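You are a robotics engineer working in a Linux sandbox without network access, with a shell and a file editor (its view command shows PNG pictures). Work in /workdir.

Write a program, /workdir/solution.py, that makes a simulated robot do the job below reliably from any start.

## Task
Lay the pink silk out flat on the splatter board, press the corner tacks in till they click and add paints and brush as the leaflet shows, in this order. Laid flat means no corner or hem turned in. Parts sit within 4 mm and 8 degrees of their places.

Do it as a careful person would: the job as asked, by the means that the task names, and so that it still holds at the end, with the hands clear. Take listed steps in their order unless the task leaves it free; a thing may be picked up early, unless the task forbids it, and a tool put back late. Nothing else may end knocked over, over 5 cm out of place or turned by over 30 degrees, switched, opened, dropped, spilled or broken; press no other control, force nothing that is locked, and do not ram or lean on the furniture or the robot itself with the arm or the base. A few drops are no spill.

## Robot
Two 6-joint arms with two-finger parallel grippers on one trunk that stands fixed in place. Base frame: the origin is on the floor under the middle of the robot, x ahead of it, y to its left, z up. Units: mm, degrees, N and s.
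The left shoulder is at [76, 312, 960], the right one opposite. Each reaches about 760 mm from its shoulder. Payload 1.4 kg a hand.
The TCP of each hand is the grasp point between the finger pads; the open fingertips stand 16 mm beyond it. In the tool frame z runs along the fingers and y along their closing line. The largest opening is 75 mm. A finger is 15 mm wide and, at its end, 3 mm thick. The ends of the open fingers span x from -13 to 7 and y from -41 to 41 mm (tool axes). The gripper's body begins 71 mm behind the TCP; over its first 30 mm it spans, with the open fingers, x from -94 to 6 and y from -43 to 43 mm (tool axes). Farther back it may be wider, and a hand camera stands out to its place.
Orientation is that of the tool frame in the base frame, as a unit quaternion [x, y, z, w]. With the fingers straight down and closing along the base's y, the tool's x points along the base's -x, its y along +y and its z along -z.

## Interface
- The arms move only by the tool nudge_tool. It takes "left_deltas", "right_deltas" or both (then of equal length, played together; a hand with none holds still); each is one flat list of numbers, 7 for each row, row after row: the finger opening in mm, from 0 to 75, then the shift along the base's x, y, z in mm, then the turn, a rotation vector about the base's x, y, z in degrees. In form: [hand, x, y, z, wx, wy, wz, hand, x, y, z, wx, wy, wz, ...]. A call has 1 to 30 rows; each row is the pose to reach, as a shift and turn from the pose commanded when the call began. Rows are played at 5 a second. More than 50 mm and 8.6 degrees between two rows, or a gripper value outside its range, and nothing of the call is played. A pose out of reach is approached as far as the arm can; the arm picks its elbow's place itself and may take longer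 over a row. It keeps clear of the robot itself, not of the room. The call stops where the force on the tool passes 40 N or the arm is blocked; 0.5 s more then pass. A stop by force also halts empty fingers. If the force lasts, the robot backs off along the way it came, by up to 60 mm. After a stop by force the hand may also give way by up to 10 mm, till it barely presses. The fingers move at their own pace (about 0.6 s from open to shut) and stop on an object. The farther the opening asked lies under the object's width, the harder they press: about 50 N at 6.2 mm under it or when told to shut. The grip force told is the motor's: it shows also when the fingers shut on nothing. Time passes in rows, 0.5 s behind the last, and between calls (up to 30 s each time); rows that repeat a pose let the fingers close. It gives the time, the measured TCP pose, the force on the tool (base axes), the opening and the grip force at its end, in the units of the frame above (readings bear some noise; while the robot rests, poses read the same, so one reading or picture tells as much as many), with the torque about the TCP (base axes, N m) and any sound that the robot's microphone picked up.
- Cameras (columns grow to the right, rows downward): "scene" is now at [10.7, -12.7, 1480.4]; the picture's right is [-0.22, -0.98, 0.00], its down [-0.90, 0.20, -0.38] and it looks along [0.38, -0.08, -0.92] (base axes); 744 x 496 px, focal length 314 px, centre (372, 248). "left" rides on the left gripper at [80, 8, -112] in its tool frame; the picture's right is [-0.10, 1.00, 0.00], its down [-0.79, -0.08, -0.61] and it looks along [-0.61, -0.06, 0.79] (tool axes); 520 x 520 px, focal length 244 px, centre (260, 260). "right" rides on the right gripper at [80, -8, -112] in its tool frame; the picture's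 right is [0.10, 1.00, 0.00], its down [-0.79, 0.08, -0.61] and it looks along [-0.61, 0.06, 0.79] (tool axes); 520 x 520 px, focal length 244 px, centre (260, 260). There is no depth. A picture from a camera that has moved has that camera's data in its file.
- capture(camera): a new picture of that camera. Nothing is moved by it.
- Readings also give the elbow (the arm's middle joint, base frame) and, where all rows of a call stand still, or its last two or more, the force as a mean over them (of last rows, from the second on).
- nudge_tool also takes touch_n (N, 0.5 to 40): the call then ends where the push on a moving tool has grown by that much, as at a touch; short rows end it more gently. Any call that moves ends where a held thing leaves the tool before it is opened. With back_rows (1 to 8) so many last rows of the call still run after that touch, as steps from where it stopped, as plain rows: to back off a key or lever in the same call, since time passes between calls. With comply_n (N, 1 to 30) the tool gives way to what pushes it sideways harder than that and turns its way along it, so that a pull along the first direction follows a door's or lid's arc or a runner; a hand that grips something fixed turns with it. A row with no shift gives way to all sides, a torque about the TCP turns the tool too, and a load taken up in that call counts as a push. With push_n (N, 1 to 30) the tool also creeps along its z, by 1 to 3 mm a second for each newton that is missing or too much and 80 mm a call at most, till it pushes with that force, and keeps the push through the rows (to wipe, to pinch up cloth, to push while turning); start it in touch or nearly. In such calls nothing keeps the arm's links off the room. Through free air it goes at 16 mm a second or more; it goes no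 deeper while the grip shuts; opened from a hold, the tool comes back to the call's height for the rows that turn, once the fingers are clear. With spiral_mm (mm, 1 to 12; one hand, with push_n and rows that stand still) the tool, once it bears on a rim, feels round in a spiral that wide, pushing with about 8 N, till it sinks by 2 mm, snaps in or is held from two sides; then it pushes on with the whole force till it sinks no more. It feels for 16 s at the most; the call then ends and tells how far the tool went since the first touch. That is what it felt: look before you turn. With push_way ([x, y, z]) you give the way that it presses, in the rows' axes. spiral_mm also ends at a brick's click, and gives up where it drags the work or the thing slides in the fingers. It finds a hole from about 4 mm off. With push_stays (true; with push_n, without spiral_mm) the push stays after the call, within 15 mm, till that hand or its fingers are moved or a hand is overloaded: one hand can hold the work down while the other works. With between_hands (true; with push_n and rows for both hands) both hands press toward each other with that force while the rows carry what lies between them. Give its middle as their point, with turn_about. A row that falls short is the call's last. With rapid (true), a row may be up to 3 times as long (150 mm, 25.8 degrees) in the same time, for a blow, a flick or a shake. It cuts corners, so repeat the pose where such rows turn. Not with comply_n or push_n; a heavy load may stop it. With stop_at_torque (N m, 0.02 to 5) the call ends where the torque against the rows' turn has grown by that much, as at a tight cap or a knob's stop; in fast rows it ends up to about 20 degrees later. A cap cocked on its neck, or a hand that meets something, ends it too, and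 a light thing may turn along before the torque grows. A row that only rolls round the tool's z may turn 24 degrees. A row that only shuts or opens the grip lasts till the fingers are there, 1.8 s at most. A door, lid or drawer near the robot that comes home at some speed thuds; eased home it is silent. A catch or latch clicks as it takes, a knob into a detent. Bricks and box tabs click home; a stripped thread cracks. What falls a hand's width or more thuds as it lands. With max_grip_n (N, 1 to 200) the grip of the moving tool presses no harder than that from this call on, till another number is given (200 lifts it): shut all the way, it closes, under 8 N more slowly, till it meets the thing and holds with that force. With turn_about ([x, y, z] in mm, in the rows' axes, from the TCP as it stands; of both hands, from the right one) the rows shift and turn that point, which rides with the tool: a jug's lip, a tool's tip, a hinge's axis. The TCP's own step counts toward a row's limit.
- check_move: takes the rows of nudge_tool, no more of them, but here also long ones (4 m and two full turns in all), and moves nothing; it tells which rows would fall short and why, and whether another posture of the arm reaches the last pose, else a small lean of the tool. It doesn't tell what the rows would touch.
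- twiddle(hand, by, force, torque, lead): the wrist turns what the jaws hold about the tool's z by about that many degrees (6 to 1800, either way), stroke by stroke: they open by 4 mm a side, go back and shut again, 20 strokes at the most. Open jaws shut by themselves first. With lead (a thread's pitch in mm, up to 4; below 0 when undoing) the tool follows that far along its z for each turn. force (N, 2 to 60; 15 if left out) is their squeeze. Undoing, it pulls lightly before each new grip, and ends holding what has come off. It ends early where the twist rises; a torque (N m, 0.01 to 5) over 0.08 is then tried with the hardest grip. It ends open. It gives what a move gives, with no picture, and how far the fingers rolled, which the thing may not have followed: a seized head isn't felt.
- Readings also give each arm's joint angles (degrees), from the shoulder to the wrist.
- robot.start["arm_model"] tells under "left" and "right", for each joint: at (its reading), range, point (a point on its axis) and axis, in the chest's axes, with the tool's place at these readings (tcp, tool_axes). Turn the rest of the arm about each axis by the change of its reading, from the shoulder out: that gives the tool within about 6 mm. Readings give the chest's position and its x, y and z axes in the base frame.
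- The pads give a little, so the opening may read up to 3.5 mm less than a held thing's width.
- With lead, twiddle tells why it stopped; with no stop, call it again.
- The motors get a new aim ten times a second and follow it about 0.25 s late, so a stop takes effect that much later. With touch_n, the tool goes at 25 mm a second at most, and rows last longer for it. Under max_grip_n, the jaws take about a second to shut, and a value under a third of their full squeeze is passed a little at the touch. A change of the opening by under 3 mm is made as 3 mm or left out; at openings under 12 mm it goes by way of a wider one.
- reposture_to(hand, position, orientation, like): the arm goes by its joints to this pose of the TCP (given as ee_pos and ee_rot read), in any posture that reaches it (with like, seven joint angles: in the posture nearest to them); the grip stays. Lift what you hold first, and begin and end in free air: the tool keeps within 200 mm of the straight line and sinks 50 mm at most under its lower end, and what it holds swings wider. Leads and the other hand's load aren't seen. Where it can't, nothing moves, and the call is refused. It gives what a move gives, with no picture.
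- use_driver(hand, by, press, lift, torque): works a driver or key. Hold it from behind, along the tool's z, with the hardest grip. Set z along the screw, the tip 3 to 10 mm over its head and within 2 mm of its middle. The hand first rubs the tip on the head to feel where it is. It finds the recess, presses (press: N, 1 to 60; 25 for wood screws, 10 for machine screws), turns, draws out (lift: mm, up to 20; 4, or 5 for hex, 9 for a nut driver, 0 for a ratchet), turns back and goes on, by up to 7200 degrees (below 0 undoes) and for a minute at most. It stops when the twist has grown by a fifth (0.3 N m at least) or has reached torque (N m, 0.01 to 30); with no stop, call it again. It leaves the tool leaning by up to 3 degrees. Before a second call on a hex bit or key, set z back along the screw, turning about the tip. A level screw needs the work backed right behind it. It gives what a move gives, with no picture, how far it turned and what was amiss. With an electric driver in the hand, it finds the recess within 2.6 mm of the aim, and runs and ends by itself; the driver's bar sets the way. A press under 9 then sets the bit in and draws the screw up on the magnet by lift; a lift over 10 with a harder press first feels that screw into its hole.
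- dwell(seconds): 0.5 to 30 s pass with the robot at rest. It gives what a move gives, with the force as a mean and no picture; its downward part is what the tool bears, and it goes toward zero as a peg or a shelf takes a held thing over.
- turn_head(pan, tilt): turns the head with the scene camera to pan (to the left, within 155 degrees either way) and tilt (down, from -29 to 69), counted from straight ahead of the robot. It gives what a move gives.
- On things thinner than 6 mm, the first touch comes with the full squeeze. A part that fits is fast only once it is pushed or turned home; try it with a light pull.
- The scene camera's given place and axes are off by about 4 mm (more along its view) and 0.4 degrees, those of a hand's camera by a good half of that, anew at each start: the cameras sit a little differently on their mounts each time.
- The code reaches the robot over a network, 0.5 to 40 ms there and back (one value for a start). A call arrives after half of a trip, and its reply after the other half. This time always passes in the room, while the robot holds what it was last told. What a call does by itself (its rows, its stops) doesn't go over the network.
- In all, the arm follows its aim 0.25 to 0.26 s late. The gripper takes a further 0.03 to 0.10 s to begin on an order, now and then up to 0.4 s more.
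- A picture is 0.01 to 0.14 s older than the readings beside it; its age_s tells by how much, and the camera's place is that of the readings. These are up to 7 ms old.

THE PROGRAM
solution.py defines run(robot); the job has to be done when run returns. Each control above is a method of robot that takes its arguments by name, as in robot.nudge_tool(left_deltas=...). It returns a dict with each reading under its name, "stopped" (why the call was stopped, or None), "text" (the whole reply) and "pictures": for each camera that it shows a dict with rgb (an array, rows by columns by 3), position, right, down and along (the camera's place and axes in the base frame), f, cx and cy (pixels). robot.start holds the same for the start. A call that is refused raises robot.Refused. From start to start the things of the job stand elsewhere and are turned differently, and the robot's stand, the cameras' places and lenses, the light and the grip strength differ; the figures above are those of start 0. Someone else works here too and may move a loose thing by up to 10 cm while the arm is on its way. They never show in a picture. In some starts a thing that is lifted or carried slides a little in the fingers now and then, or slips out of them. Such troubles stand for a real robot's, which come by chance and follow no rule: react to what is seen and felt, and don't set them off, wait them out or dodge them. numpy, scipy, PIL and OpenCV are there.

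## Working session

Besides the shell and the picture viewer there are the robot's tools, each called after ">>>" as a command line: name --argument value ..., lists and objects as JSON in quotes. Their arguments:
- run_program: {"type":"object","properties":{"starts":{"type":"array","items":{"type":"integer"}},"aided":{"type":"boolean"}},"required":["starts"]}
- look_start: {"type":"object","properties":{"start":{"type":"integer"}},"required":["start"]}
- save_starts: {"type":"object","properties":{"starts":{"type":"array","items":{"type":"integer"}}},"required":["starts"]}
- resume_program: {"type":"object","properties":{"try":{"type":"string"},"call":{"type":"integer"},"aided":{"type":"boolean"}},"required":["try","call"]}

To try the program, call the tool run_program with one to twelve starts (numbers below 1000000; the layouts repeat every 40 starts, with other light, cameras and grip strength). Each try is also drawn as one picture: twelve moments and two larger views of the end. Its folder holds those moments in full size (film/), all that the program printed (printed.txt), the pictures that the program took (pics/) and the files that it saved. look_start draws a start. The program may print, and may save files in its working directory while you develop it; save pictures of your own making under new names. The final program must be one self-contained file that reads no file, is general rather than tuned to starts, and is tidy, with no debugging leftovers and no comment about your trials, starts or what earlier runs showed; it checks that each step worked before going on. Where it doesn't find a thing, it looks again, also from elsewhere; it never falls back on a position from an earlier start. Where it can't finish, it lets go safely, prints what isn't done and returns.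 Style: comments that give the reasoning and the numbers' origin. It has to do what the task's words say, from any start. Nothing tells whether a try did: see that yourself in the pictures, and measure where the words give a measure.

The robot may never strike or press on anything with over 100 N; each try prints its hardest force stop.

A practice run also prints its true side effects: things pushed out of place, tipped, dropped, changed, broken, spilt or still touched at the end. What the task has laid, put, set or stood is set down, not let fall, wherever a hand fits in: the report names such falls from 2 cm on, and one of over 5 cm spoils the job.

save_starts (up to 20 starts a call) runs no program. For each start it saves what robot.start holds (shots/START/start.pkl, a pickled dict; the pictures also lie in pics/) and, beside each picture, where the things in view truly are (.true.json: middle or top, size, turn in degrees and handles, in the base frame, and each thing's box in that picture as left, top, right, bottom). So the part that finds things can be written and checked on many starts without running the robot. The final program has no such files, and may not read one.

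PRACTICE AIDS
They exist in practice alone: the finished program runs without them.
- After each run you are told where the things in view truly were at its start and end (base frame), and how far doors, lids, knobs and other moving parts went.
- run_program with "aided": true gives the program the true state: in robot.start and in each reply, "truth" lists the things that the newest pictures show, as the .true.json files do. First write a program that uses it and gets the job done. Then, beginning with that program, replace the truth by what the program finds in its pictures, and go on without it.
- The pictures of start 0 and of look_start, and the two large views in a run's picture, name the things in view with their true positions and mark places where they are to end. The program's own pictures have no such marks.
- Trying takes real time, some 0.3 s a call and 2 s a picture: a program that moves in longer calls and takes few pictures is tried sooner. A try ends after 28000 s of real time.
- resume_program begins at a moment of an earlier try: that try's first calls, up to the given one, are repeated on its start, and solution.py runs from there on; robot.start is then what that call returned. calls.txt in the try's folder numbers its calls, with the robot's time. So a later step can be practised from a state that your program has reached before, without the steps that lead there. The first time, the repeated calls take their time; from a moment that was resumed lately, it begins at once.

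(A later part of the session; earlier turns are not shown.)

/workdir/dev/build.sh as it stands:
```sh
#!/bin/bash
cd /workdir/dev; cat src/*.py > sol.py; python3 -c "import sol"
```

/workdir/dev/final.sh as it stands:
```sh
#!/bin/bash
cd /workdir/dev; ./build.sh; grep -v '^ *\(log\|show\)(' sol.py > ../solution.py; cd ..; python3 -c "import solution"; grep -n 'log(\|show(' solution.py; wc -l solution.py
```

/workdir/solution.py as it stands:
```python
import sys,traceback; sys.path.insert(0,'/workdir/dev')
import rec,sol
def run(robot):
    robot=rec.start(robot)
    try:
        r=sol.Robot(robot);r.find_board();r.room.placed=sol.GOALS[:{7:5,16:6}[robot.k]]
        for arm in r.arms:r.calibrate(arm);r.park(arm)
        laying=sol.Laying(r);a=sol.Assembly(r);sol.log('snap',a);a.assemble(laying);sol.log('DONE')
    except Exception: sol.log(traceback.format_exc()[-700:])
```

```bash
cd /workdir/dev; ./final.sh; cd ..; awk 'length>120' solution.py; grep -nE "import |open\(|pickle|truth" solution.py; python3 -m pyflakes solution.py 2>/dev/null; cp solution.py dev/solution_061.py; rm -rf dev/src_061; cp -r dev/src dev/src_061; diff dev/solution_055.py solution.py
```

```text
2220 solution.py
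6:from contextlib import suppress
7:from copy import copy
9:import cv2
10:import numpy as np
11:from scipy.spatial.distance import cdist
12:from scipy.spatial.transform import Rotation
684a685,690
>         if self.shape is POT and best.quality < 0.75:
>             # The label cuts a lying pot's colour into two bands, 14 mm from its middle; the guess may be on either.
>             lying = [self.resting(self.centre + 14 * axis, axis, ground(self.centre)).fit_at_rest(views, 15, (10, 6, 2))
>                      for axis in heading(np.arange(0, 360, 30))]
>             lying = max(lying, key=lambda part: part.quality).fit_at_rest(views, 5, (3, 2, 2))
>             best = max(best, lying, key=lambda part: part.quality + 0.1 * part.axis[2])
736,737c742,744
< # Good fits reach a quality of 0.7 to 1; those to things that only look alike stay under this.
< PLAIN = 0.45
---
> # Good fits reach a quality of 0.7 to 1. Those to things that only look alike stay under the first of these,
> # and a pot's fit to the empty ring of its colour under the second.
> PLAIN, CLEAR = 0.45, 0.6
1431,1433c1438,1442
<             # The press also bends the wrist, and the slide must not come down on the board in place of the tack.
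<             slide = p[:, None] + SLIDE_EDGE @ inverse(R)
<             cost += 3 * np.maximum(20 - (slide[..., 2] - ground(slide)).min(1), 0)
---
>         if ground(place.foot) == 0:
>             # The slide must not come down on the board before the part is home. A grip that is 5 degrees off
>             # lowers it by 10 mm, and the wrist that bends as a tack is pressed by as much again.
>             slide, wanted = p[:, None] + SLIDE_EDGE @ inverse(R), 20 if held.shape is TACK else 10
>             cost += 3 * np.maximum(wanted - (slide[..., 2] - ground(slide)).min(1), 0)
1460c1469,1471
<             return list(roomiest(UP, 8))
---
>             # One that lies with its lid away from the robot has to be turned round before a hand can set it up.
>             ways = range(0, 360, 45) if part.axis[2] < 0.5 else ()
>             return [*roomiest(UP, 8), *(place for way in ways for place in roomiest(heading(way), 2))]
1846c1857
<     for least, shown in ((PLAIN, [without_ring(goal, view) for view in views]), (0.6, views)):
---
>     for least, shown in ((PLAIN, [without_ring(goal, view) for view in views]), (CLEAR, views)):
1918,1919c1929,1935
<         seen = min(self.loose_parts(views, part.shape, part.colour), default=None,
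<                    key=lambda other: norm(other.centre - part.centre))
---
>         found = self.loose_parts(views, part.shape, part.colour)
>         if all(norm(other.centre - part.centre) > 30 for other in found):
>             # A search from scratch can miss a part that lies oddly. Its last known pose is a better first guess.
>             again = part.fit(views, 5, 8, (5, 3, 2))
>             if again.quality > CLEAR:
>                 found.append(again)
>         seen = min(found, default=None, key=lambda other: norm(other.centre - part.centre))
```

>>> run_program --starts '[636,637,638,639,640,641,642,643,644,645,646,647]'

```text
start 636: the program ran to its end; ended at 885 s after 660 calls; force stops 0; side effects: none; picture: runs/061_start636/film.png
truly, at the start (base frame, mm): pink silk middle [413.0, -491.0, 757.0], its own corners [[439.0, -429.0, 740.0], [452.0, -558.0, 740.0], [343.0, -590.0, 740.0], [347.0, -378.0, 742.0]], 43% lying open; splatter board top [450.0, -190.0, 760.0], turned -90.0 degrees; red paint pot middle [509.0, 196.0, 760.0], turned 18.0 degrees; blue paint pot middle [612.0, 125.0, 760.0], turned 85.0 degrees; black paint pot middle [319.0, 263.0, 760.0], turned -91.0 degrees; yellow paint pot middle [545.0, 90.0, 760.0], turned 129.0 degrees; white splatter brush middle [436.0, 262.0, 754.0], turned -97.0 degrees; silk tack middle [650.0, 249.0, 759.0], turned -19.0 degrees; silk tack middle [441.0, 135.0, 759.0], turned -25.0 degrees; silk tack middle [433.0, 84.0, 756.0], turned -173.0 degrees; silk tack middle [378.0, 322.0, 759.0], turned -97.0 degrees; tack block middle [340.0, 155.0, 749.0], turned -90.0 degrees; brush rest middle [430.0, 263.0, 747.0], turned -97.0 degrees
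truly, at the end (base frame, mm): pink silk middle [449.0, -191.0, 760.0], its own corners [[571.0, -66.0, 760.0], [574.0, -314.0, 760.0], [326.0, -315.0, 760.0], [325.0, -67.0, 761.0]], 100% lying open; splatter board top [450.0, -190.0, 760.0], turned -90.0 degrees; red paint pot middle [505.0, 8.0, 769.0], turned 83.0 degrees; blue paint pot middle [446.0, 8.0, 769.0], turned 76.0 degrees; black paint pot middle [389.0, 9.0, 769.0], turned -86.0 degrees; yellow paint pot middle [331.0, 9.0, 769.0], turned 154.0 degrees; white splatter brush middle [568.0, 8.0, 841.0], turned -124.0 degrees; silk tack middle [319.0, -285.0, 768.0], turned -74.0 degrees; silk tack middle [581.0, -285.0, 768.0], turned -105.0 degrees; silk tack middle [319.0, -95.0, 768.0], turned 142.0 degrees; silk tack middle [581.0, -95.0, 768.0], turned -87.0 degrees; brush rest middle [430.0, 263.0, 747.0], turned -97.0 degrees; tack block middle [340.0, 155.0, 749.0], turned -90.0 degrees
The splatter board is set up.

start 637: the program ran to its end; ended at 768 s after 551 calls; force stops 0; side effects: none; picture: runs/061_start637/film.png
truly, at the start (base frame, mm): pink silk middle [313.0, -291.0, 757.0], its own corners [[339.0, -229.0, 740.0], [352.0, -359.0, 740.0], [243.0, -391.0, 740.0], [247.0, -178.0, 742.0]], 43% lying open; splatter board top [350.0, 10.0, 760.0], turned -90.0 degrees; red paint pot middle [239.0, 498.0, 760.0], turned 176.0 degrees; blue paint pot middle [584.0, 335.0, 760.0], turned -178.0 degrees; black paint pot middle [486.0, 407.0, 760.0], turned -133.0 degrees; yellow paint pot middle [437.0, 325.0, 760.0], turned -145.0 degrees; white splatter brush middle [425.0, 472.0, 754.0], turned -92.0 degrees; silk tack middle [358.0, 288.0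, 756.0], turned -34.0 degrees; silk tack middle [461.0, 263.0, 757.0], turned -28.0 degrees; silk tack middle [371.0, 542.0, 759.0], turned 25.0 degrees; silk tack middle [178.0, 492.0, 759.0], turned 162.0 degrees; tack block middle [240.0, 355.0, 749.0], turned -90.0 degrees; brush rest middle [419.0, 472.0, 747.0], turned -92.0 degrees; splatter board leaflet middle [650.0, -72.0, 873.0], turned -88.0 degrees
truly, at the end (base frame, mm): pink silk middle [350.0, 11.0, 760.0], its own corners [[472.0, 134.0, 760.0], [474.0, -113.0, 760.0], [226.0, -113.0, 760.0], [227.0, 135.0, 761.0]], 100% lying open; splatter board top [350.0, 10.0, 760.0], turned -90.0 degrees; red paint pot middle [404.0, 208.0, 769.0], turned 175.0 degrees; blue paint pot middle [346.0, 208.0, 769.0], turned 177.0 degrees; black paint pot middle [289.0, 209.0, 769.0], turned -123.0 degrees; yellow paint pot middle [231.0, 208.0, 769.0], turned -151.0 degrees; white splatter brush middle [468.0, 207.0, 841.0], turned -135.0 degrees; silk tack middle [481.0, -85.0, 768.0], turned -123.0 degrees; silk tack middle [219.0, 105.0, 768.0], turned 24.0 degrees; silk tack middle [219.0, -85.0, 768.0], turned -79.0 degrees; silk tack middle [481.0, 105.0, 768.0], turned -39.0 degrees; tack block middle [240.0, 355.0, 749.0], turned -90.0 degrees; brush rest middle [419.0, 472.0, 747.0], turned -92.0 degrees
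The splatter board is set up.

start 638: the program ran to its end; ended at 848 s after 648 calls; force stops 0; side effects: none; picture: runs/061_start638/film.png
truly, at the start (base frame, mm): pink silk middle [463.0, -441.0, 757.0], its own corners [[489.0, -379.0, 740.0], [502.0, -509.0, 740.0], [393.0, -541.0, 740.0], [397.0, -328.0, 742.0]], 43% lying open; splatter board top [500.0, -140.0, 760.0], turned -90.0 degrees; red paint pot middle [353.0, 331.0, 760.0], turned -125.0 degrees; blue paint pot middle [481.0, 233.0, 760.0], turned 65.0 degrees; black paint pot middle [542.0, 234.0, 760.0], turned -26.0 degrees; yellow paint pot middle [763.0, 194.0, 760.0], turned 94.0 degrees; white splatter brush middle [568.0, 311.0, 754.0], turned -95.0 degrees; silk tack middle [461.0, 124.0, 756.0], turned -1.0 degrees; silk tack middle [607.0, 226.0, 759.0], turned 18.0 degrees; silk tack middle [354.0, 129.0, 759.0], turned -67.0 degrees; silk tack middle [549.0, 128.0, 756.0], turned -134.0 degrees; tack block middle [390.0, 205.0, 749.0], turned -90.0 degrees; brush rest middle [562.0, 312.0, 747.0], turned -95.0 degrees
truly, at the end (base frame, mm): pink silk middle [499.0, -141.0, 760.0], its own corners [[623.0, -16.0, 760.0], [623.0, -264.0, 760.0], [375.0, -265.0, 760.0], [376.0, -17.0, 761.0]], 100% lying open; splatter board top [500.0, -140.0, 760.0], turned -90.0 degrees; red paint pot middle [555.0, 59.0, 769.0], turned -119.0 degrees; blue paint pot middle [497.0, 58.0, 769.0], turned 65.0 degrees; black paint pot middle [439.0, 59.0, 769.0], turned 9.0 degrees; yellow paint pot middle [380.0, 58.0, 769.0], turned 90.0 degrees; white splatter brush middle [618.0, 57.0, 841.0], turned -124.0 degrees; silk tack middle [369.0, -45.0, 768.0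], turned -15.0 degrees; silk tack middle [369.0, -235.0, 768.0], turned -38.0 degrees; silk tack middle [631.0, -235.0, 768.0], turned -155.0 degrees; silk tack middle [631.0, -45.0, 768.0], turned -177.0 degrees; tack block middle [390.0, 205.0, 749.0], turned -90.0 degrees
The splatter board is set up.

start 639: the program ran to its end; ended at 904 s after 661 calls; force stops 0; side effects: none; picture: runs/061_start639/film.png
truly, at the start (base frame, mm): pink silk middle [413.0, -391.0, 757.0], its own corners [[439.0, -329.0, 740.0], [452.0, -458.0, 740.0], [343.0, -490.0, 740.0], [347.0, -278.0, 742.0]], 43% lying open; splatter board top [450.0, -90.0, 760.0], turned -90.0 degrees; red paint pot middle [463.0, 231.0, 760.0], turned -23.0 degrees; blue paint pot middle [585.0, 397.0, 760.0], turned 148.0 degrees; black paint pot middle [644.0, 222.0, 760.0], turned 117.0 degrees; yellow paint pot middle [484.0, 307.0, 760.0], turned -10.0 degrees; white splatter brush middle [456.0, 370.0, 754.0], turned -94.0 degrees; silk tack middle [295.0, 393.0, 759.0], turned -157.0 degrees; silk tack middle [290.0, 194.0, 757.0], turned 91.0 degrees; silk tack middle [541.0, 229.0, 759.0], turned 116.0 degrees; silk tack middle [274.0, 263.0, 756.0], turned -179.0 degrees; tack block middle [342.0, 252.0, 749.0], turned -102.0 degrees; brush rest middle [450.0, 371.0, 747.0], turned -94.0 degrees
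truly, at the end (base frame, mm): pink silk middle [450.0, -90.0, 760.0], its own corners [[573.0, 34.0, 760.0], [575.0, -214.0, 760.0], [326.0, -214.0, 760.0], [327.0, 34.0, 761.0]], 100% lying open; splatter board top [450.0, -90.0, 760.0], turned -90.0 degrees; red paint pot middle [505.0, 108.0, 769.0], turned 37.0 degrees; blue paint pot middle [446.0, 108.0, 769.0], turned 123.0 degrees; black paint pot middle [389.0, 108.0, 769.0], turned 112.0 degrees; yellow paint pot middle [331.0, 109.0, 769.0], turned -60.0 degrees; white splatter brush middle [568.0, 108.0, 841.0], turned -125.0 degrees; silk tack middle [581.0, 5.0, 768.0], turned 107.0 degrees; silk tack middle [581.0, -185.0, 768.0], turned 16.0 degrees; silk tack middle [319.0, -185.0, 768.0], turned 45.0 degrees; silk tack middle [319.0, 5.0, 768.0], turned -133.0 degrees; brush rest middle [450.0, 371.0, 747.0], turned -94.0 degrees; tack block middle [342.0, 252.0, 749.0], turned -102.0 degrees
The splatter board is set up.

start 640: the program ran to its end; ended at 1516 s after 935 calls; force stops 0; side effects: none; picture: runs/061_start640/film.png
truly, at the start (base frame, mm): pink silk middle [463.0, -441.0, 757.0], its own corners [[489.0, -379.0, 740.0], [502.0, -509.0, 740.0], [393.0, -541.0, 740.0], [397.0, -328.0, 742.0]], 43% lying open; splatter board top [500.0, -140.0, 760.0], turned -90.0 degrees; red paint pot middle [500.0, 256.0, 760.0], turned 24.0 degrees; blue paint pot middle [633.0, 200.0, 760.0], turned 178.0 degrees; black paint pot middle [697.0, 284.0, 760.0], turned 103.0 degrees; yellow paint pot middle [531.0, 157.0, 760.0], turned -98.0 degrees; white splatter brush middle [566.0, 332.0, 754.0], turned -102.0 degrees; silk tack middle [299.0, 144.0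, 759.0], turned 63.0 degrees; silk tack middle [399.0, 263.0, 764.0], turned -133.0 degrees; silk tack middle [398.0, 114.0, 757.0], turned 9.0 degrees; silk tack middle [594.0, 128.0, 756.0], turned 37.0 degrees; tack block middle [390.0, 205.0, 749.0], turned -90.0 degrees; brush rest middle [560.0, 334.0, 747.0], turned -102.0 degrees
truly, at the end (base frame, mm): pink silk middle [501.0, -140.0, 760.0], its own corners [[625.0, -16.0, 760.0], [624.0, -264.0, 760.0], [377.0, -263.0, 760.0], [379.0, -16.0, 761.0]], 100% lying open; splatter board top [500.0, -140.0, 760.0], turned -90.0 degrees; red paint pot middle [554.0, 58.0, 769.0], turned 20.0 degrees; blue paint pot middle [496.0, 58.0, 769.0], turned -167.0 degrees; black paint pot middle [439.0, 58.0, 769.0], turned 98.0 degrees; yellow paint pot middle [381.0, 58.0, 769.0], turned -99.0 degrees; white splatter brush middle [618.0, 58.0, 841.0], turned -110.0 degrees; silk tack middle [631.0, -235.0, 768.0], turned 13.0 degrees; silk tack middle [369.0, -235.0, 768.0], turned 157.0 degrees; silk tack middle [631.0, -45.0, 768.0], turned -51.0 degrees; silk tack middle [369.0, -45.0, 768.0], turned 16.0 degrees; tack block middle [390.0, 205.0, 749.0], turned -90.0 degrees
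The splatter board is set up.

start 641: the program ran to its end; ended at 1215 s after 729 calls; force stops 0; side effects: none; picture: runs/061_start641/film.png
truly, at the start (base frame, mm): pink silk middle [413.0, -391.0, 757.0], its own corners [[439.0, -329.0, 740.0], [452.0, -458.0, 740.0], [343.0, -490.0, 740.0], [347.0, -278.0, 742.0]], 43% lying open; splatter board top [450.0, -90.0, 760.0], turned -90.0 degrees; red paint pot middle [544.0, 197.0, 760.0], turned -78.0 degrees; blue paint pot middle [614.0, 269.0, 760.0], turned -70.0 degrees; black paint pot middle [479.0, 217.0, 760.0], turned -177.0 degrees; yellow paint pot middle [549.0, 267.0, 760.0], turned -92.0 degrees; white splatter brush middle [426.0, 385.0, 754.0], turned -94.0 degrees; silk tack middle [621.0, 368.0, 759.0], turned -78.0 degrees; silk tack middle [451.0, 283.0, 759.0], turned 42.0 degrees; silk tack middle [288.0, 192.0, 764.0], turned 179.0 degrees; silk tack middle [289.0, 370.0, 759.0], turned -43.0 degrees; brush rest middle [420.0, 386.0, 747.0], turned -94.0 degrees; tack block middle [331.0, 252.0, 749.0], turned -87.0 degrees
truly, at the end (base frame, mm): pink silk middle [450.0, -89.0, 761.0], its own corners [[573.0, 35.0, 760.0], [573.0, -213.0, 760.0], [325.0, -212.0, 760.0], [328.0, 34.0, 761.0]], 100% lying open; splatter board top [450.0, -90.0, 760.0], turned -90.0 degrees; red paint pot middle [544.0, 197.0, 760.0], turned -78.0 degrees; blue paint pot middle [614.0, 269.0, 760.0], turned -70.0 degrees; black paint pot middle [479.0, 217.0, 760.0], turned -177.0 degrees; yellow paint pot middle [549.0, 267.0, 760.0], turned -92.0 degrees; white splatter brush middle [426.0, 385.0, 754.0], turned -94.0 degrees; silk tack middle [707.0, 314.0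, 759.0], turned -169.0 degrees; silk tack middle [319.0, -185.0, 768.0], turned -38.0 degrees; silk tack middle [581.0, -185.0, 768.0], turned 101.0 degrees; silk tack middle [581.0, 5.0, 768.0], turned -137.0 degrees; brush rest middle [420.0, 386.0, 747.0], turned -94.0 degrees; tack block middle [331.0, 252.0, 749.0], turned -87.0 degrees
Stopped, as the tack is not properly in the fingers. Not done: tack, red pot, blue pot, black pot, yellow pot, brush.

start 642: the program ran to its end; ended at 1129 s after 782 calls; force stops 0; side effects: none; picture: runs/061_start642/film.png
truly, at the start (base frame, mm): pink silk middle [363.0, -291.0, 757.0], its own corners [[389.0, -229.0, 740.0], [402.0, -359.0, 740.0], [293.0, -391.0, 740.0], [297.0, -178.0, 742.0]], 43% lying open; splatter board top [400.0, 10.0, 760.0], turned -90.0 degrees; red paint pot middle [411.0, 333.0, 760.0], turned -120.0 degrees; blue paint pot middle [641.0, 296.0, 760.0], turned -111.0 degrees; black paint pot middle [390.0, 406.0, 760.0], turned -69.0 degrees; yellow paint pot middle [543.0, 326.0, 760.0], turned 109.0 degrees; white splatter brush middle [499.0, 483.0, 754.0], turned -96.0 degrees; silk tack middle [400.0, 263.0, 757.0], turned 143.0 degrees; silk tack middle [301.0, 270.0, 759.0], turned -179.0 degrees; silk tack middle [232.0, 375.0, 764.0], turned -30.0 degrees; silk tack middle [320.0, 472.0, 759.0], turned 61.0 degrees; tack block middle [290.0, 355.0, 749.0], turned -90.0 degrees; brush rest middle [494.0, 484.0, 747.0], turned -96.0 degrees
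truly, at the end (base frame, mm): pink silk middle [400.0, 10.0, 761.0], its own corners [[525.0, 133.0, 761.0], [523.0, -114.0, 760.0], [275.0, -114.0, 761.0], [277.0, 135.0, 761.0]], 100% lying open; splatter board top [400.0, 10.0, 760.0], turned -90.0 degrees; red paint pot middle [455.0, 208.0, 769.0], turned -74.0 degrees; blue paint pot middle [397.0, 208.0, 769.0], turned -110.0 degrees; black paint pot middle [338.0, 208.0, 769.0], turned -74.0 degrees; yellow paint pot middle [281.0, 208.0, 769.0], turned 104.0 degrees; white splatter brush middle [518.0, 208.0, 841.0], turned -151.0 degrees; silk tack middle [269.0, -85.0, 768.0], turned -50.0 degrees; silk tack middle [531.0, 105.0, 768.0], turned -124.0 degrees; silk tack middle [269.0, 105.0, 768.0], turned -100.0 degrees; silk tack middle [531.0, -85.0, 768.0], turned -59.0 degrees; tack block middle [290.0, 355.0, 749.0], turned -90.0 degrees; brush rest middle [494.0, 484.0, 747.0], turned -96.0 degrees
The splatter board is set up.

start 643: the program ran to its end; ended at 1626 s after 1000 calls; force stops 0; side effects: none; picture: runs/061_start643/film.png
truly, at the start (base frame, mm): pink silk middle [463.0, -341.0, 757.0], its own corners [[489.0, -279.0, 740.0], [502.0, -408.0, 740.0], [393.0, -440.0, 740.0], [397.0, -228.0, 742.0]], 43% lying open; splatter board top [500.0, -40.0, 760.0], turned -90.0 degrees; red paint pot middle [424.0, 470.0, 760.0], turned -141.0 degrees; blue paint pot middle [670.0, 322.0, 760.0], turned -173.0 degrees; black paint pot middle [632.0, 267.0, 760.0], turned 178.0 degrees; yellow paint pot middle [562.0, 278.0, 760.0], turned 43.0 degrees; white splatter brush middle [566.0, 410.0, 754.0], turned -73.0 degrees; silk tack middle [335.0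, 411.0, 759.0], turned -41.0 degrees; silk tack middle [298.0, 291.0, 759.0], turned -117.0 degrees; silk tack middle [536.0, 214.0, 757.0], turned -102.0 degrees; silk tack middle [494.0, 288.0, 759.0], turned -62.0 degrees; tack block middle [390.0, 305.0, 749.0], turned -90.0 degrees; brush rest middle [560.0, 409.0, 747.0], turned -73.0 degrees
truly, at the end (base frame, mm): pink silk middle [501.0, -40.0, 760.0], its own corners [[625.0, 83.0, 760.0], [624.0, -165.0, 760.0], [376.0, -162.0, 760.0], [377.0, 86.0, 761.0]], 100% lying open; splatter board top [500.0, -40.0, 760.0], turned -90.0 degrees; red paint pot middle [555.0, 158.0, 769.0], turned -168.0 degrees; blue paint pot middle [497.0, 158.0, 769.0], turned 147.0 degrees; black paint pot middle [439.0, 158.0, 769.0], turned -171.0 degrees; yellow paint pot middle [380.0, 158.0, 769.0], turned -21.0 degrees; white splatter brush middle [618.0, 158.0, 841.0], turned -139.0 degrees; silk tack middle [369.0, 55.0, 768.0], turned -146.0 degrees; silk tack middle [631.0, -135.0, 768.0], turned -161.0 degrees; silk tack middle [631.0, 55.0, 768.0], turned -173.0 degrees; silk tack middle [369.0, -135.0, 768.0], turned -117.0 degrees; tack block middle [390.0, 305.0, 749.0], turned -90.0 degrees; brush rest middle [560.0, 409.0, 747.0], turned -73.0 degrees
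The splatter board is set up.

start 644: the program ran to its end; ended at 1576 s after 928 calls; force stops 0; side effects: none; picture: runs/061_start644/film.png
truly, at the start (base frame, mm): pink silk middle [463.0, -341.0, 757.0], its own corners [[489.0, -279.0, 740.0], [502.0, -409.0, 740.0], [393.0, -441.0, 740.0], [397.0, -228.0, 742.0]], 43% lying open; splatter board top [500.0, -40.0, 760.0], turned -90.0 degrees; red paint pot middle [385.0, 466.0, 760.0], turned -139.0 degrees; blue paint pot middle [707.0, 341.0, 760.0], turned 48.0 degrees; black paint pot middle [322.0, 208.0, 760.0], turned 175.0 degrees; yellow paint pot middle [637.0, 233.0, 760.0], turned 97.0 degrees; white splatter brush middle [539.0, 370.0, 754.0], turned -56.0 degrees; silk tack middle [500.0, 276.0, 759.0], turned 62.0 degrees; silk tack middle [675.0, 442.0, 759.0], turned -114.0 degrees; silk tack middle [363.0, 397.0, 759.0], turned -126.0 degrees; silk tack middle [416.0, 214.0, 757.0], turned -156.0 degrees; tack block middle [390.0, 305.0, 749.0], turned -90.0 degrees; brush rest middle [533.0, 368.0, 747.0], turned -56.0 degrees
truly, at the end (base frame, mm): pink silk middle [501.0, -39.0, 760.0], its own corners [[624.0, 85.0, 760.0], [625.0, -162.0, 760.0], [377.0, -163.0, 760.0], [376.0, 85.0, 761.0]], 100% lying open; splatter board top [500.0, -40.0, 760.0], turned -90.0 degrees; red paint pot middle [554.0, 158.0, 769.0], turned -170.0 degrees; blue paint pot middle [496.0, 158.0, 769.0], turned 44.0 degrees; black paint pot middle [439.0, 158.0, 769.0], turned -125.0 degrees; yellow paint pot middle [380.0, 158.0, 769.0], turned 136.0 degrees; white splatter brush middle [618.0, 157.0, 841.0], turned -121.0 degrees; silk tack middle [631.0,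 -135.0, 768.0], turned -18.0 degrees; silk tack middle [369.0, -135.0, 768.0], turned 165.0 degrees; silk tack middle [631.0, 55.0, 768.0], turned 143.0 degrees; silk tack middle [369.0, 55.0, 768.0], turned -106.0 degrees; tack block middle [390.0, 305.0, 749.0], turned -90.0 degrees; brush rest middle [533.0, 367.0, 747.0], turned -56.0 degrees
The splatter board is set up.

start 645: the program ran to its end; ended at 969 s after 725 calls; force stops 0; side effects: none; picture: runs/061_start645/film.png
truly, at the start (base frame, mm): pink silk middle [413.0, -491.0, 757.0], its own corners [[439.0, -429.0, 740.0], [452.0, -558.0, 740.0], [343.0, -590.0, 740.0], [347.0, -378.0, 742.0]], 43% lying open; splatter board top [450.0, -190.0, 760.0], turned -90.0 degrees; red paint pot middle [539.0, 105.0, 760.0], turned 68.0 degrees; blue paint pot middle [542.0, 183.0, 760.0], turned -172.0 degrees; black paint pot middle [587.0, 301.0, 760.0], turned 81.0 degrees; yellow paint pot middle [479.0, 143.0, 760.0], turned -12.0 degrees; white splatter brush middle [457.0, 226.0, 754.0], turned -90.0 degrees; silk tack middle [284.0, 133.0, 756.0], turned -101.0 degrees; silk tack middle [475.0, 63.0, 757.0], turned 150.0 degrees; silk tack middle [316.0, 264.0, 759.0], turned 102.0 degrees; silk tack middle [473.0, 310.0, 759.0], turned 11.0 degrees; tack block middle [355.0, 130.0, 749.0], turned -86.0 degrees; brush rest middle [451.0, 227.0, 747.0], turned -90.0 degrees
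truly, at the end (base frame, mm): pink silk middle [449.0, -190.0, 760.0], its own corners [[574.0, -67.0, 760.0], [572.0, -315.0, 760.0], [324.0, -312.0, 760.0], [328.0, -64.0, 760.0]], 100% lying open; splatter board top [450.0, -190.0, 760.0], turned -90.0 degrees; red paint pot middle [505.0, 9.0, 769.0], turned 122.0 degrees; blue paint pot middle [447.0, 8.0, 769.0], turned -128.0 degrees; black paint pot middle [389.0, 8.0, 769.0], turned 68.0 degrees; yellow paint pot middle [331.0, 8.0, 769.0], turned 9.0 degrees; white splatter brush middle [567.0, 8.0, 841.0], turned -135.0 degrees; silk tack middle [319.0, -95.0, 768.0], turned -75.0 degrees; silk tack middle [581.0, -95.0, 768.0], turned 102.0 degrees; silk tack middle [581.0, -285.0, 768.0], turned 51.0 degrees; silk tack middle [319.0, -285.0, 768.0], turned -64.0 degrees; brush rest middle [451.0, 226.0, 747.0], turned -90.0 degrees
The splatter board is set up.

start 646: the program ran to its end; ended at 856 s after 637 calls; force stops 0; side effects: none; picture: runs/061_start646/film.png
truly, at the start (base frame, mm): pink silk middle [413.0, -341.0, 757.0], its own corners [[439.0, -279.0, 740.0], [452.0, -409.0, 740.0], [343.0, -441.0, 740.0], [347.0, -228.0, 742.0]], 43% lying open; splatter board top [450.0, -40.0, 760.0], turned -90.0 degrees; red paint pot middle [374.0, 471.0, 760.0], turned 71.0 degrees; blue paint pot middle [449.0, 272.0, 760.0], turned -88.0 degrees; black paint pot middle [526.0, 339.0, 760.0], turned 11.0 degrees; yellow paint pot middle [655.0, 251.0, 760.0], turned 16.0 degrees; white splatter brush middle [518.0, 433.0, 754.0], turned -68.0 degrees; silk tack middle [460.0, 353.0, 759.0], turned -63.0 degrees; silk tack middle [561.0, 250.0, 759.0],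 turned -8.0 degrees; silk tack middle [272.0, 197.0, 759.0], turned 168.0 degrees; silk tack middle [462.0, 223.0, 756.0], turned 79.0 degrees; tack block middle [340.0, 305.0, 749.0], turned -90.0 degrees; brush rest middle [512.0, 431.0, 747.0], turned -68.0 degrees
truly, at the end (base frame, mm): pink silk middle [449.0, -39.0, 761.0], its own corners [[572.0, 86.0, 760.0], [573.0, -161.0, 760.0], [326.0, -163.0, 760.0], [326.0, 84.0, 761.0]], 100% lying open; splatter board top [450.0, -40.0, 760.0], turned -90.0 degrees; red paint pot middle [504.0, 158.0, 769.0], turned 42.0 degrees; blue paint pot middle [447.0, 158.0, 769.0], turned -88.0 degrees; black paint pot middle [388.0, 158.0, 769.0], turned 31.0 degrees; yellow paint pot middle [330.0, 158.0, 769.0], turned 0.0 degrees; white splatter brush middle [568.0, 158.0, 841.0], turned -140.0 degrees; silk tack middle [581.0, 55.0, 768.0], turned -102.0 degrees; silk tack middle [319.0, -135.0, 768.0], turned -73.0 degrees; silk tack middle [581.0, -135.0, 768.0], turned 83.0 degrees; silk tack middle [319.0, 55.0, 768.0], turned 85.0 degrees; tack block middle [340.0, 305.0, 749.0], turned -90.0 degrees; brush rest middle [512.0, 431.0, 747.0], turned -68.0 degrees
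The splatter board is set up.

start 647: the program ran to its end; ended at 1414 s after 670 calls; force stops 0; side effects: tack is still touched; picture: runs/061_start647/film.png
truly, at the start (base frame, mm): pink silk middle [413.0, -491.0, 757.0], its own corners [[439.0, -429.0, 740.0], [452.0, -558.0, 740.0], [343.0, -590.0, 740.0], [347.0, -378.0, 742.0]], 43% lying open; splatter board top [450.0, -190.0, 760.0], turned -90.0 degrees; red paint pot middle [521.0, 207.0, 760.0], turned -79.0 degrees; blue paint pot middle [492.0, 114.0, 760.0], turned 16.0 degrees; black paint pot middle [270.0, 57.0, 760.0], turned -13.0 degrees; yellow paint pot middle [615.0, 84.0, 760.0], turned 11.0 degrees; white splatter brush middle [422.0, 306.0, 754.0], turned -101.0 degrees; silk tack middle [355.0, 233.0, 756.0], turned -30.0 degrees; silk tack middle [304.0, 296.0, 759.0], turned -80.0 degrees; silk tack middle [417.0, 93.0, 759.0], turned -153.0 degrees; silk tack middle [731.0, 152.0, 759.0], turned 58.0 degrees; brush rest middle [416.0, 307.0, 747.0], turned -101.0 degrees; tack block middle [340.0, 155.0, 749.0], turned -90.0 degrees
truly, at the end (base frame, mm): pink silk middle [448.0, -191.0, 761.0], its own corners [[572.0, -68.0, 760.0], [572.0, -314.0, 760.0], [325.0, -314.0, 762.0], [325.0, -67.0, 760.0]], 100% lying open; splatter board top [450.0, -190.0, 760.0], turned -90.0 degrees; red paint pot middle [521.0, 207.0, 760.0], turned -79.0 degrees; blue paint pot middle [492.0, 114.0, 760.0], turned 16.0 degrees; black paint pot middle [270.0, 57.0, 760.0], turned -13.0 degrees; yellow paint pot middle [615.0, 84.0, 760.0], turned 11.0 degrees; white splatter brush middle [422.0, 306.0, 754.0], turned -101.0 degrees; silk tack middle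 [355.0, 233.0, 756.0], turned -30.0 degrees; silk tack middle [304.0, 296.0, 759.0], turned -80.0 degrees; silk tack middle [213.0, -460.0, 981.0], turned 159.0 degrees; silk tack middle [731.0, 152.0, 759.0], turned 58.0 degrees; brush rest middle [416.0, 307.0, 747.0], turned -101.0 degrees; tack block middle [340.0, 155.0, 749.0], turned -90.0 degrees
Stopped, as the right arm was stopped. Not done: tack, tack, tack, tack, red pot, blue pot, black pot, yellow pot, brush.
```

```bash
cd /workdir; ls runs/061_start647 runs/061_start641; cat runs/061_start647/printed.txt; wc -l runs/061_start647/calls.txt; awk '{print $1,$2,$4}' runs/061_start647/calls.txt | sed -n '150,670p' | awk '{printf "%s:%s:%s ", $1,$2,substr($3,1,3)} END{print ""}' | fold -w 4000 | head -3 | cut -c1-3500; ls runs/061_start647/pics | wc -l; cat dev/raw.py
```

```text
runs/061_start641:
calls.txt
film
film.png
pics
printed.txt
solution.py

runs/061_start647:
calls.txt
film
film.png
pics
printed.txt
solution.py
Stopped, as the right arm was stopped. Not done: tack, tack, tack, tack, red pot, blue pot, black pot, yellow pot, brush.
670 runs/061_start647/calls.txt
150:309.3:nud 151:314.1:nud 152:317.9:nud 153:317.9:cap 154:321.4:nud 155:321.5:cap 156:327.8:nud 157:327.9:cap 158:330.4:nud 159:330.4:cap 160:332.5:nud 161:336.9:nud 162:337.0:cap 163:338.3:nud 164:339.0:nud 165:340.2:nud 166:341.5:nud 167:343.1:nud 168:344.4:nud 169:345.9:nud 170:347.0:nud 171:348.2:nud 172:349.1:nud 173:353.1:nud 174:353.1:cap 175:359.7:nud 176:359.7:cap 177:363.4:nud 178:363.4:cap 179:369.4:nud 180:369.4:cap 181:372.5:nud 182:372.6:cap 183:377.4:nud 184:382.2:nud 185:386.0:nud 186:386.0:cap 187:389.6:nud 188:389.6:cap 189:395.9:nud 190:396.0:cap 191:398.3:nud 192:398.3:cap 193:400.4:nud 194:404.9:nud 195:404.9:cap 196:406.2:nud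 197:407.1:nud 198:408.2:nud 199:409.4:nud 200:410.7:nud 201:412.1:nud 202:413.7:nud 203:415.2:nud 204:416.4:nud 205:417.5:nud 206:418.5:nud 207:422.6:nud 208:422.7:cap 209:429.0:nud 210:429.1:cap 211:432.8:nud 212:432.8:cap 213:438.8:nud 214:438.9:cap 215:441.9:nud 216:442.0:cap 217:446.9:nud 218:451.6:nud 219:455.5:nud 220:455.5:cap 221:459.1:nud 222:459.1:cap 223:465.4:nud 224:465.5:cap 225:468.0:nud 226:468.0:cap 227:470.1:nud 228:476.0:nud 229:476.0:cap 230:477.5:nud 231:478.3:nud 232:479.0:nud 233:480.0:nud 234:481.1:nud 235:482.1:nud 236:483.2:nud 237:484.6:nud 238:485.9:nud 239:487.2:nud 240:488.5:nud 241:489.6:nud 242:491.1:nud 243:496.4:nud 244:496.5:cap 245:502.9:nud 246:502.9:cap 247:506.6:nud 248:506.7:cap 249:512.6:nud 250:512.6:cap 251:515.8:nud 252:515.8:cap 253:520.7:nud 254:525.4:nud 255:529.2:nud 256:529.3:cap 257:532.8:nud 258:532.9:cap 259:539.2:nud 260:539.3:cap 261:541.8:nud 262:541.8:cap 263:544.0:nud 264:549.8:nud 265:549.8:cap 266:551.3:nud 267:552.1:nud 268:552.8:nud 269:553.6:nud 270:554.3:nud 271:556.1:nud 272:557.2:nud 273:558.5:nud 274:560.1:nud 275:561.6:nud 276:562.8:nud 277:563.9:nud 278:564.9:nud 279:570.2:nud 280:570.3:cap 281:576.7:nud 282:576.7:cap 283:580.4:nud 284:580.5:cap 285:586.4:nud 286:586.4:cap 287:589.6:nud 288:589.6:cap 289:594.7:nud 290:599.5:nud 291:603.2:nud 292:603.3:cap 293:606.8:nud 294:606.9:cap 295:613.2:nud 296:613.3:cap 297:615.8:nud 298:615.8:cap 299:617.9:nud 300:622.4:nud 301:622.4:cap 302:623.7:nud 303:624.4:nud 304:625.2:nud 305:625.9:nud 306:626.7:nud 307:627.8:nud 308:628.8:nud 309:629.9:nud 310:631.3:nud 311:632.6:nud 312:634.0:nud 313:635.1:nud 314:636.2:nud 315:637.2:nud 316:641.4:nud 317:641.4:cap 318:647.8:nud 319:647.8:cap 320:651.6:nud 321:651.6:cap 322:657.5:nud 323:657.6:cap 324:660.7:nud 325:660.7:cap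 326:665.6:nud 327:670.4:nud 328:674.2:nud 329:674.2:cap 330:677.8:nud 331:677.8:cap 332:684.2:nud 333:684.2:cap 334:686.8:nud 335:686.8:cap 336:688.9:nud 337:694.8:nud 338:694.8:cap 339:696.3:nud 340:697.0:nud 341:697.8:nud 342:698.5:nud 343:699.3:nud 344:700.4:nud 345:701.6:nud 346:702.9:nud 347:704.3:nud 348:705.6:nud 349:707.0:nud 350:708.1:nud 351:709.3:nud 352:710.2:nud 353:715.6:nud 354:715.6:cap 355:722.0:nud 356:722.0:cap 357:725.8:nud 358:725.8:cap 359:731.7:nud 360:731.8:cap 361:734.9:nud 362:734.9:cap 363:740.0:nud 364:744.9:nud 365:748.7:nud 366:748.7:cap 367:752.3:nud 368:752.3:cap 369:758.6:nud 370:758.7:cap 371:761.0:nud 372:761.0:cap 373:763.1:nud 374:767.4:nud 375:767.4:cap 376:768.7:nud 377:769.5:nud 378:770.6:nud 379:771.6:nud 380:772.5:nud 381:773.5:nud 382:774.6:nud 383:775.8:nud 384:776.7:nud 385:780.5:nud 386:780.5:cap 387:786.9:nud 388:786.9:cap 389:790.6:nud 390:790.7:cap 391:796.6:nud 392:796.7:cap 393:799.8:nud 394:799.8:cap 395:804.9:nud 396:809.6:nud 397:813.5:nud 398:813.5:cap 399:817.0:nud 
nud 436:886.8:cap 437:893.2:nud 438:893.2:cap 439:895.8:nud 440:895.8:cap 441:897.9:nud 442:901.3:nud 443:901.3:cap 444:902.6:nud 445:903.4:nud 446:904.5:nud 447:905.5:nud 448:906.4:nud 449:907.4:nud 450:908.5:nud 451:909.7:nud 452:910.6:nud 453:913.6:nud 454:913.6:cap 455:920.0:nud 456:920.0:cap 457:923.8:nud 458:923.8:cap 459:929.7:nud 460:929.8:cap 461:932.9:nud 462:932.9:cap 463:938.0:nud 464:942.8:nud 465:946.6:nud 466:946.6:cap 467:950.1:nud 468:950.2:cap 469:956.5:nud 470:956.6:cap 471:959.1:nud 472:959.1:cap 473:961.2:nud 474:961.8:cap 475:966.2:nud 476:966.2:cap 477:968.4:nud 478:968.4:cap 479:970.5:nud 480:970.6:cap 481:972.5:nud 482:972.6:cap 483:974.5:nud 484:974.5:cap 485:984.5:nud 486:984.5:cap 487:991.0:nud 488:991.0:cap 489:994.8:nud 490:994.8:cap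 491:1000.8:nud 492:1000.9:cap 493:1004.0:nud 494:1004.1:cap 495:1009.3:nud 496:1014.0:nud 497:1017.9:nud 498:1017.9:cap 499:1021.5:nud 500:1021.5:cap 501:1027.9:nud 502:1028.0:cap 503:1030.5:nud 504:1030.6:cap 505:1032.7:nud 506:1047.5:nud 507:1047.5:cap 508:1051.8:nud 509:1051.8:cap 510:1057.1:nud 511:1057.1:che 512:1061.9:nud 513:1067.2:nud 514:1068.3:nud 515:1069.0:nud 516:1069.1:cap 517:1070.0:nud 518:1071.2:nud 519:1072.7:nud 520:1074.1:nud 521:1075.6:nud 522:1077.2:nud 523:1082.0:nud 524:1086.8:nud 525:1086.8:cap 526:1093.0:nud 527:1093.0:cap 528:1095.5:nud 529:1095.5:cap 530:1098.1:nud 531:1098.1:cap 532:1100.1:nud 533:1100.1:cap 534:1105.0:nud 535:1109.1:nud 536:1109.1:cap 537:1111.3:nud 538:1111.4:cap 539:1113.6:nud 540:1113.6:cap 541:1115.6:nud 542:1115.6:cap 543:1117.7:nud 544:1117.7:cap 545:1122.6:nud 546:1126.9:nud 547:1126.9:cap 548:1131.1:nud 549:1131.2:cap 550:1144.9:nud 551:1144.9:cap 552:1151.3:nud 553:1151.4:cap 554:1155.2:nud 555:1155.2:cap 556:1161.2:nud 557:1161.2:cap 558:1164.3:nud 559:1164.4:cap 560:1169.3:nud 561:1174.0:nud 562:1177.9:nud 563:1177.9:cap 564:1181.5:nud 565:1181.5:cap 566:1187.9:nud 567:1187.9:cap 568:1190.4:nud 569:1190.5:cap 570:1192.5:nud 571:1207.3:nud 572:1207.4:cap 573:1211.6:nud 574:1211.6:cap 575:1218.9:nud 576:1218.9:che 577:1225.5:nud 578:1226.2:nud 579:1227.0:nud 580:1227.7:nud 581:1227.8:cap 582:1228.9:nud 583:1229.7:nud 584:1231.0:nud 585:1231.9:nud 586:1232.8:nud 587:1233.8:nud 588:1235.4:nud 589:1239.2:nud 590:1242.7:nud 591:1242.8:cap 592:1247.6:nud 593:1247.6:cap 594:1250.0:nud 595:1250.0:cap 596:1252.4:nud 597:1252.4:cap 598:1254.6:nud 599:1254.6:cap 600:1257.5:nud 601:1263.4:nud 602:1263.4:cap 603:1265.6:nud 604:1265.6:cap 605:1267.8:nud 606:1267.8:cap 607:1269.8:nud 608:1269.9:cap 609:1272.1:nud 610:1272.1:cap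 611:1277.8:nud 612:1282.0:nud 613:1282.1:cap 614:1286.2:nud 615:1286.3:cap 616:1298.7:nud 617:1298.8:cap 618:1305.2:nud 619:1305.2:cap 620:1309.0:nud 621:1309.0:cap 622:1315.0:nud 623:1315.0:cap 624:1318.1:nud 625:1318.1:cap 626:1323.0:nud 627:1327.8:nud 628:1331.6:nud 629:1331.7:cap 630:1335.2:nud 631:1335.3:cap 632:1341.6:nud 633:1341.6:cap 634:1344.2:nud 635:1344.2:cap 636:1346.3:nud 637:1360.6:nud 638:1360.7:cap 639:1364.8:nud 640:1364.9:cap 641:1372.3:nud 642:1372.3:che 643:1376.1:nud 644:1379.6:nud 645:1380.3:nud 646:1381.1:nud 647:1381.1:cap 648:1382.1:nud 649:1382.9:nud 650:1383.6:nud 651:1384.4:nud 652:1384.4:cap 653:1385.7:nud 654:1386.5:nud 655:1387.2:nud 656:1388.1:nud 657:1389.8:nud 658:1391.3:nud 659:1393.0:nud 660:1394.5:nud 661:1396.2:nud 662:1397.3:nud 663:1398.9:nud 664:1400.0:nud 665:1401.6:nud 666:1402.7:nud 667:1404.3:nud 668:1405.4:nud 669:1407.0:nud 670:1413.6:nud 
426
"""raw.py run cols scale a-b|n ... : pictures of any run by file number -> v/a.png"""
import sys,glob,cv2,numpy as np
sys.path.insert(0,'/workdir/dev');import rec
run,cols,sc=sys.argv[1],int(sys.argv[2]),float(sys.argv[3]);P={int(f.split('/')[-1].split('_')[0]):f for f in glob.glob(f'/workdir/runs/{run}/pics/*.png')};ims=[]
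for a in sys.argv[4:]:
    a=[int(x) for x in a.split('-')]
    for n in range(a[0],a[-1]+1):
        if n in P:
            im=cv2.imread(P[n])[...,::-1];im=im[100:420,60:380] if 'scene' in P[n] else im[::-1,::-1]
            im=cv2.resize(im,(int(520*sc),)*2,interpolation=cv2.INTER_AREA if sc<1 else cv2.INTER_CUBIC);cv2.putText(im,P[n].split('/')[-1][:-4],(3,14),0,.5,(255,0,0),1);ims.append(im)
rec.sheet('a',ims,cols)
```

View /workdir/runs/061_start647/film.png

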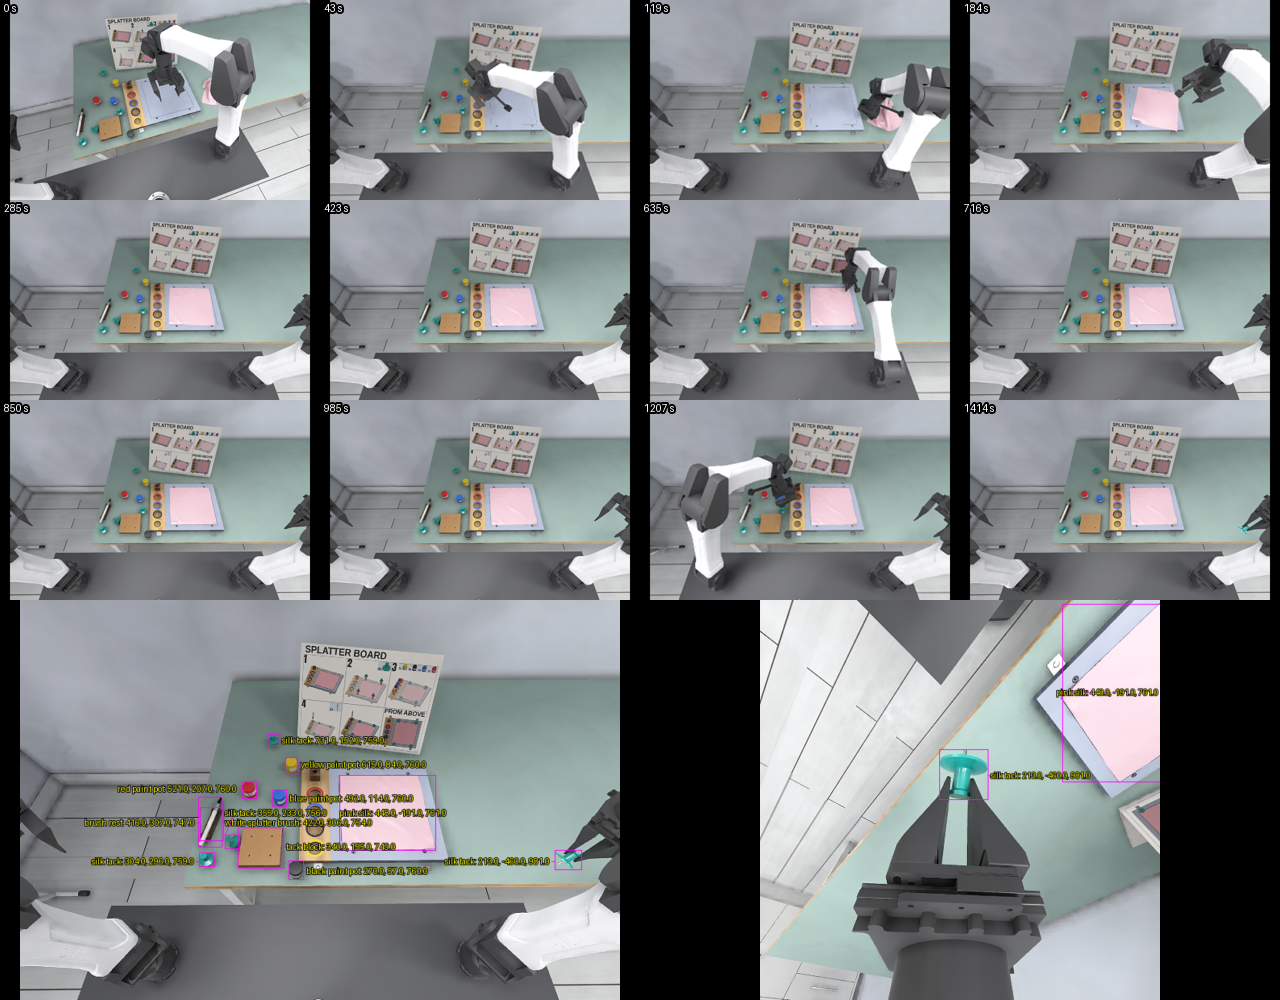

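```bash
cd /workdir; cat dev/stub_full.py; cp dev/stub_full.py solution.py
```

```text
import sys,traceback; sys.path.insert(0,'/workdir/dev')
import rec,sol
def run(robot):
    robot=rec.start(robot)
    try: sol.run(robot)
    except Exception: sol.log(traceback.format_exc()[-700:])
```

>>> run_program --starts '[647,641]' --aided true

```text
start 647: the program ran to its end; ended at 1888 s after 1088 calls; force stops 0; side effects: none; picture: runs/062_start647/film.png
truly, at the start (base frame, mm): pink silk middle [413.0, -491.0, 757.0], its own corners [[439.0, -429.0, 740.0], [452.0, -558.0, 740.0], [343.0, -590.0, 740.0], [347.0, -378.0, 742.0]], 43% lying open; splatter board top [450.0, -190.0, 760.0], turned -90.0 degrees; red paint pot middle [521.0, 207.0, 760.0], turned -79.0 degrees; blue paint pot middle [492.0, 114.0, 760.0], turned 16.0 degrees; black paint pot middle [270.0, 57.0, 760.0], turned -13.0 degrees; yellow paint pot middle [615.0, 84.0, 760.0], turned 11.0 degrees; white splatter brush middle [422.0, 306.0, 754.0], turned -101.0 degrees; silk tack middle [355.0, 233.0, 756.0], turned -30.0 degrees; silk tack middle [304.0, 296.0, 759.0], turned -80.0 degrees; silk tack middle [417.0, 93.0, 759.0], turned -153.0 degrees; silk tack middle [731.0, 152.0, 759.0], turned 58.0 degrees; brush rest middle [416.0, 307.0, 747.0], turned -101.0 degrees; tack block middle [340.0, 155.0, 749.0], turned -90.0 degrees
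truly, at the end (base frame, mm): pink silk middle [449.0, -189.0, 761.0], its own corners [[574.0, -66.0, 760.0], [572.0, -314.0, 760.0], [325.0, -312.0, 761.0], [326.0, -65.0, 763.0]], 100% lying open; splatter board top [450.0, -190.0, 760.0], turned -90.0 degrees; red paint pot middle [506.0, 8.0, 769.0], turned -62.0 degrees; blue paint pot middle [447.0, 9.0, 769.0], turned 37.0 degrees; black paint pot middle [388.0, 9.0, 769.0], turned 47.0 degrees; yellow paint pot middle [331.0, 8.0, 769.0], turned 16.0 degrees; white splatter brush middle [568.0, 7.0, 841.0], turned -124.0 degrees; silk tack middle [581.0, -95.0, 768.0], turned -148.0 degrees; silk tack middle [319.0, -95.0, 768.0], turned 175.0 degrees; silk tack middle [581.0, -285.0, 768.0], turned -142.0 degrees; silk tack middle [319.0, -285.0, 768.0], turned 27.0 degrees; brush rest middle [416.0, 307.0, 747.0], turned -101.0 degrees; tack block middle [340.0, 155.0, 749.0], turned -90.0 degrees

start 641: the program ran to its end; ended at 797 s after 615 calls; force stops 0; side effects: none; picture: runs/062_start641/film.png
truly, at the start (base frame, mm): pink silk middle [413.0, -391.0, 757.0], its own corners [[439.0, -329.0, 740.0], [452.0, -458.0, 740.0], [343.0, -490.0, 740.0], [347.0, -278.0, 742.0]], 43% lying open; splatter board top [450.0, -90.0, 760.0], turned -90.0 degrees; red paint pot middle [544.0, 197.0, 760.0], turned -78.0 degrees; blue paint pot middle [614.0, 269.0, 760.0], turned -70.0 degrees; black paint pot middle [479.0, 217.0, 760.0], turned -177.0 degrees; yellow paint pot middle [549.0, 267.0, 760.0], turned -92.0 degrees; white splatter brush middle [426.0, 385.0, 754.0], turned -94.0 degrees; silk tack middle [621.0, 368.0, 759.0], turned -78.0 degrees;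 silk tack middle [451.0, 283.0, 759.0], turned 42.0 degrees; silk tack middle [288.0, 192.0, 764.0], turned 179.0 degrees; silk tack middle [289.0, 370.0, 759.0], turned -43.0 degrees; brush rest middle [420.0, 386.0, 747.0], turned -94.0 degrees; tack block middle [331.0, 252.0, 749.0], turned -87.0 degrees
truly, at the end (base frame, mm): pink silk middle [450.0, -88.0, 760.0], its own corners [[572.0, 36.0, 760.0], [574.0, -212.0, 760.0], [327.0, -213.0, 760.0], [325.0, 35.0, 761.0]], 100% lying open; splatter board top [450.0, -90.0, 760.0], turned -90.0 degrees; red paint pot middle [504.0, 108.0, 769.0], turned -28.0 degrees; blue paint pot middle [446.0, 109.0, 769.0], turned -70.0 degrees; black paint pot middle [389.0, 109.0, 769.0], turned 163.0 degrees; yellow paint pot middle [331.0, 108.0, 769.0], turned -81.0 degrees; white splatter brush middle [568.0, 108.0, 841.0], turned -125.0 degrees; silk tack middle [319.0, -185.0, 768.0], turned -164.0 degrees; silk tack middle [581.0, 5.0, 768.0], turned 17.0 degrees; silk tack middle [581.0, -185.0, 768.0], turned 113.0 degrees; silk tack middle [319.0, 5.0, 768.0], turned -173.0 degrees; brush rest middle [420.0, 386.0, 747.0], turned -94.0 degrees; tack block middle [331.0, 252.0, 749.0], turned -87.0 degrees
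```

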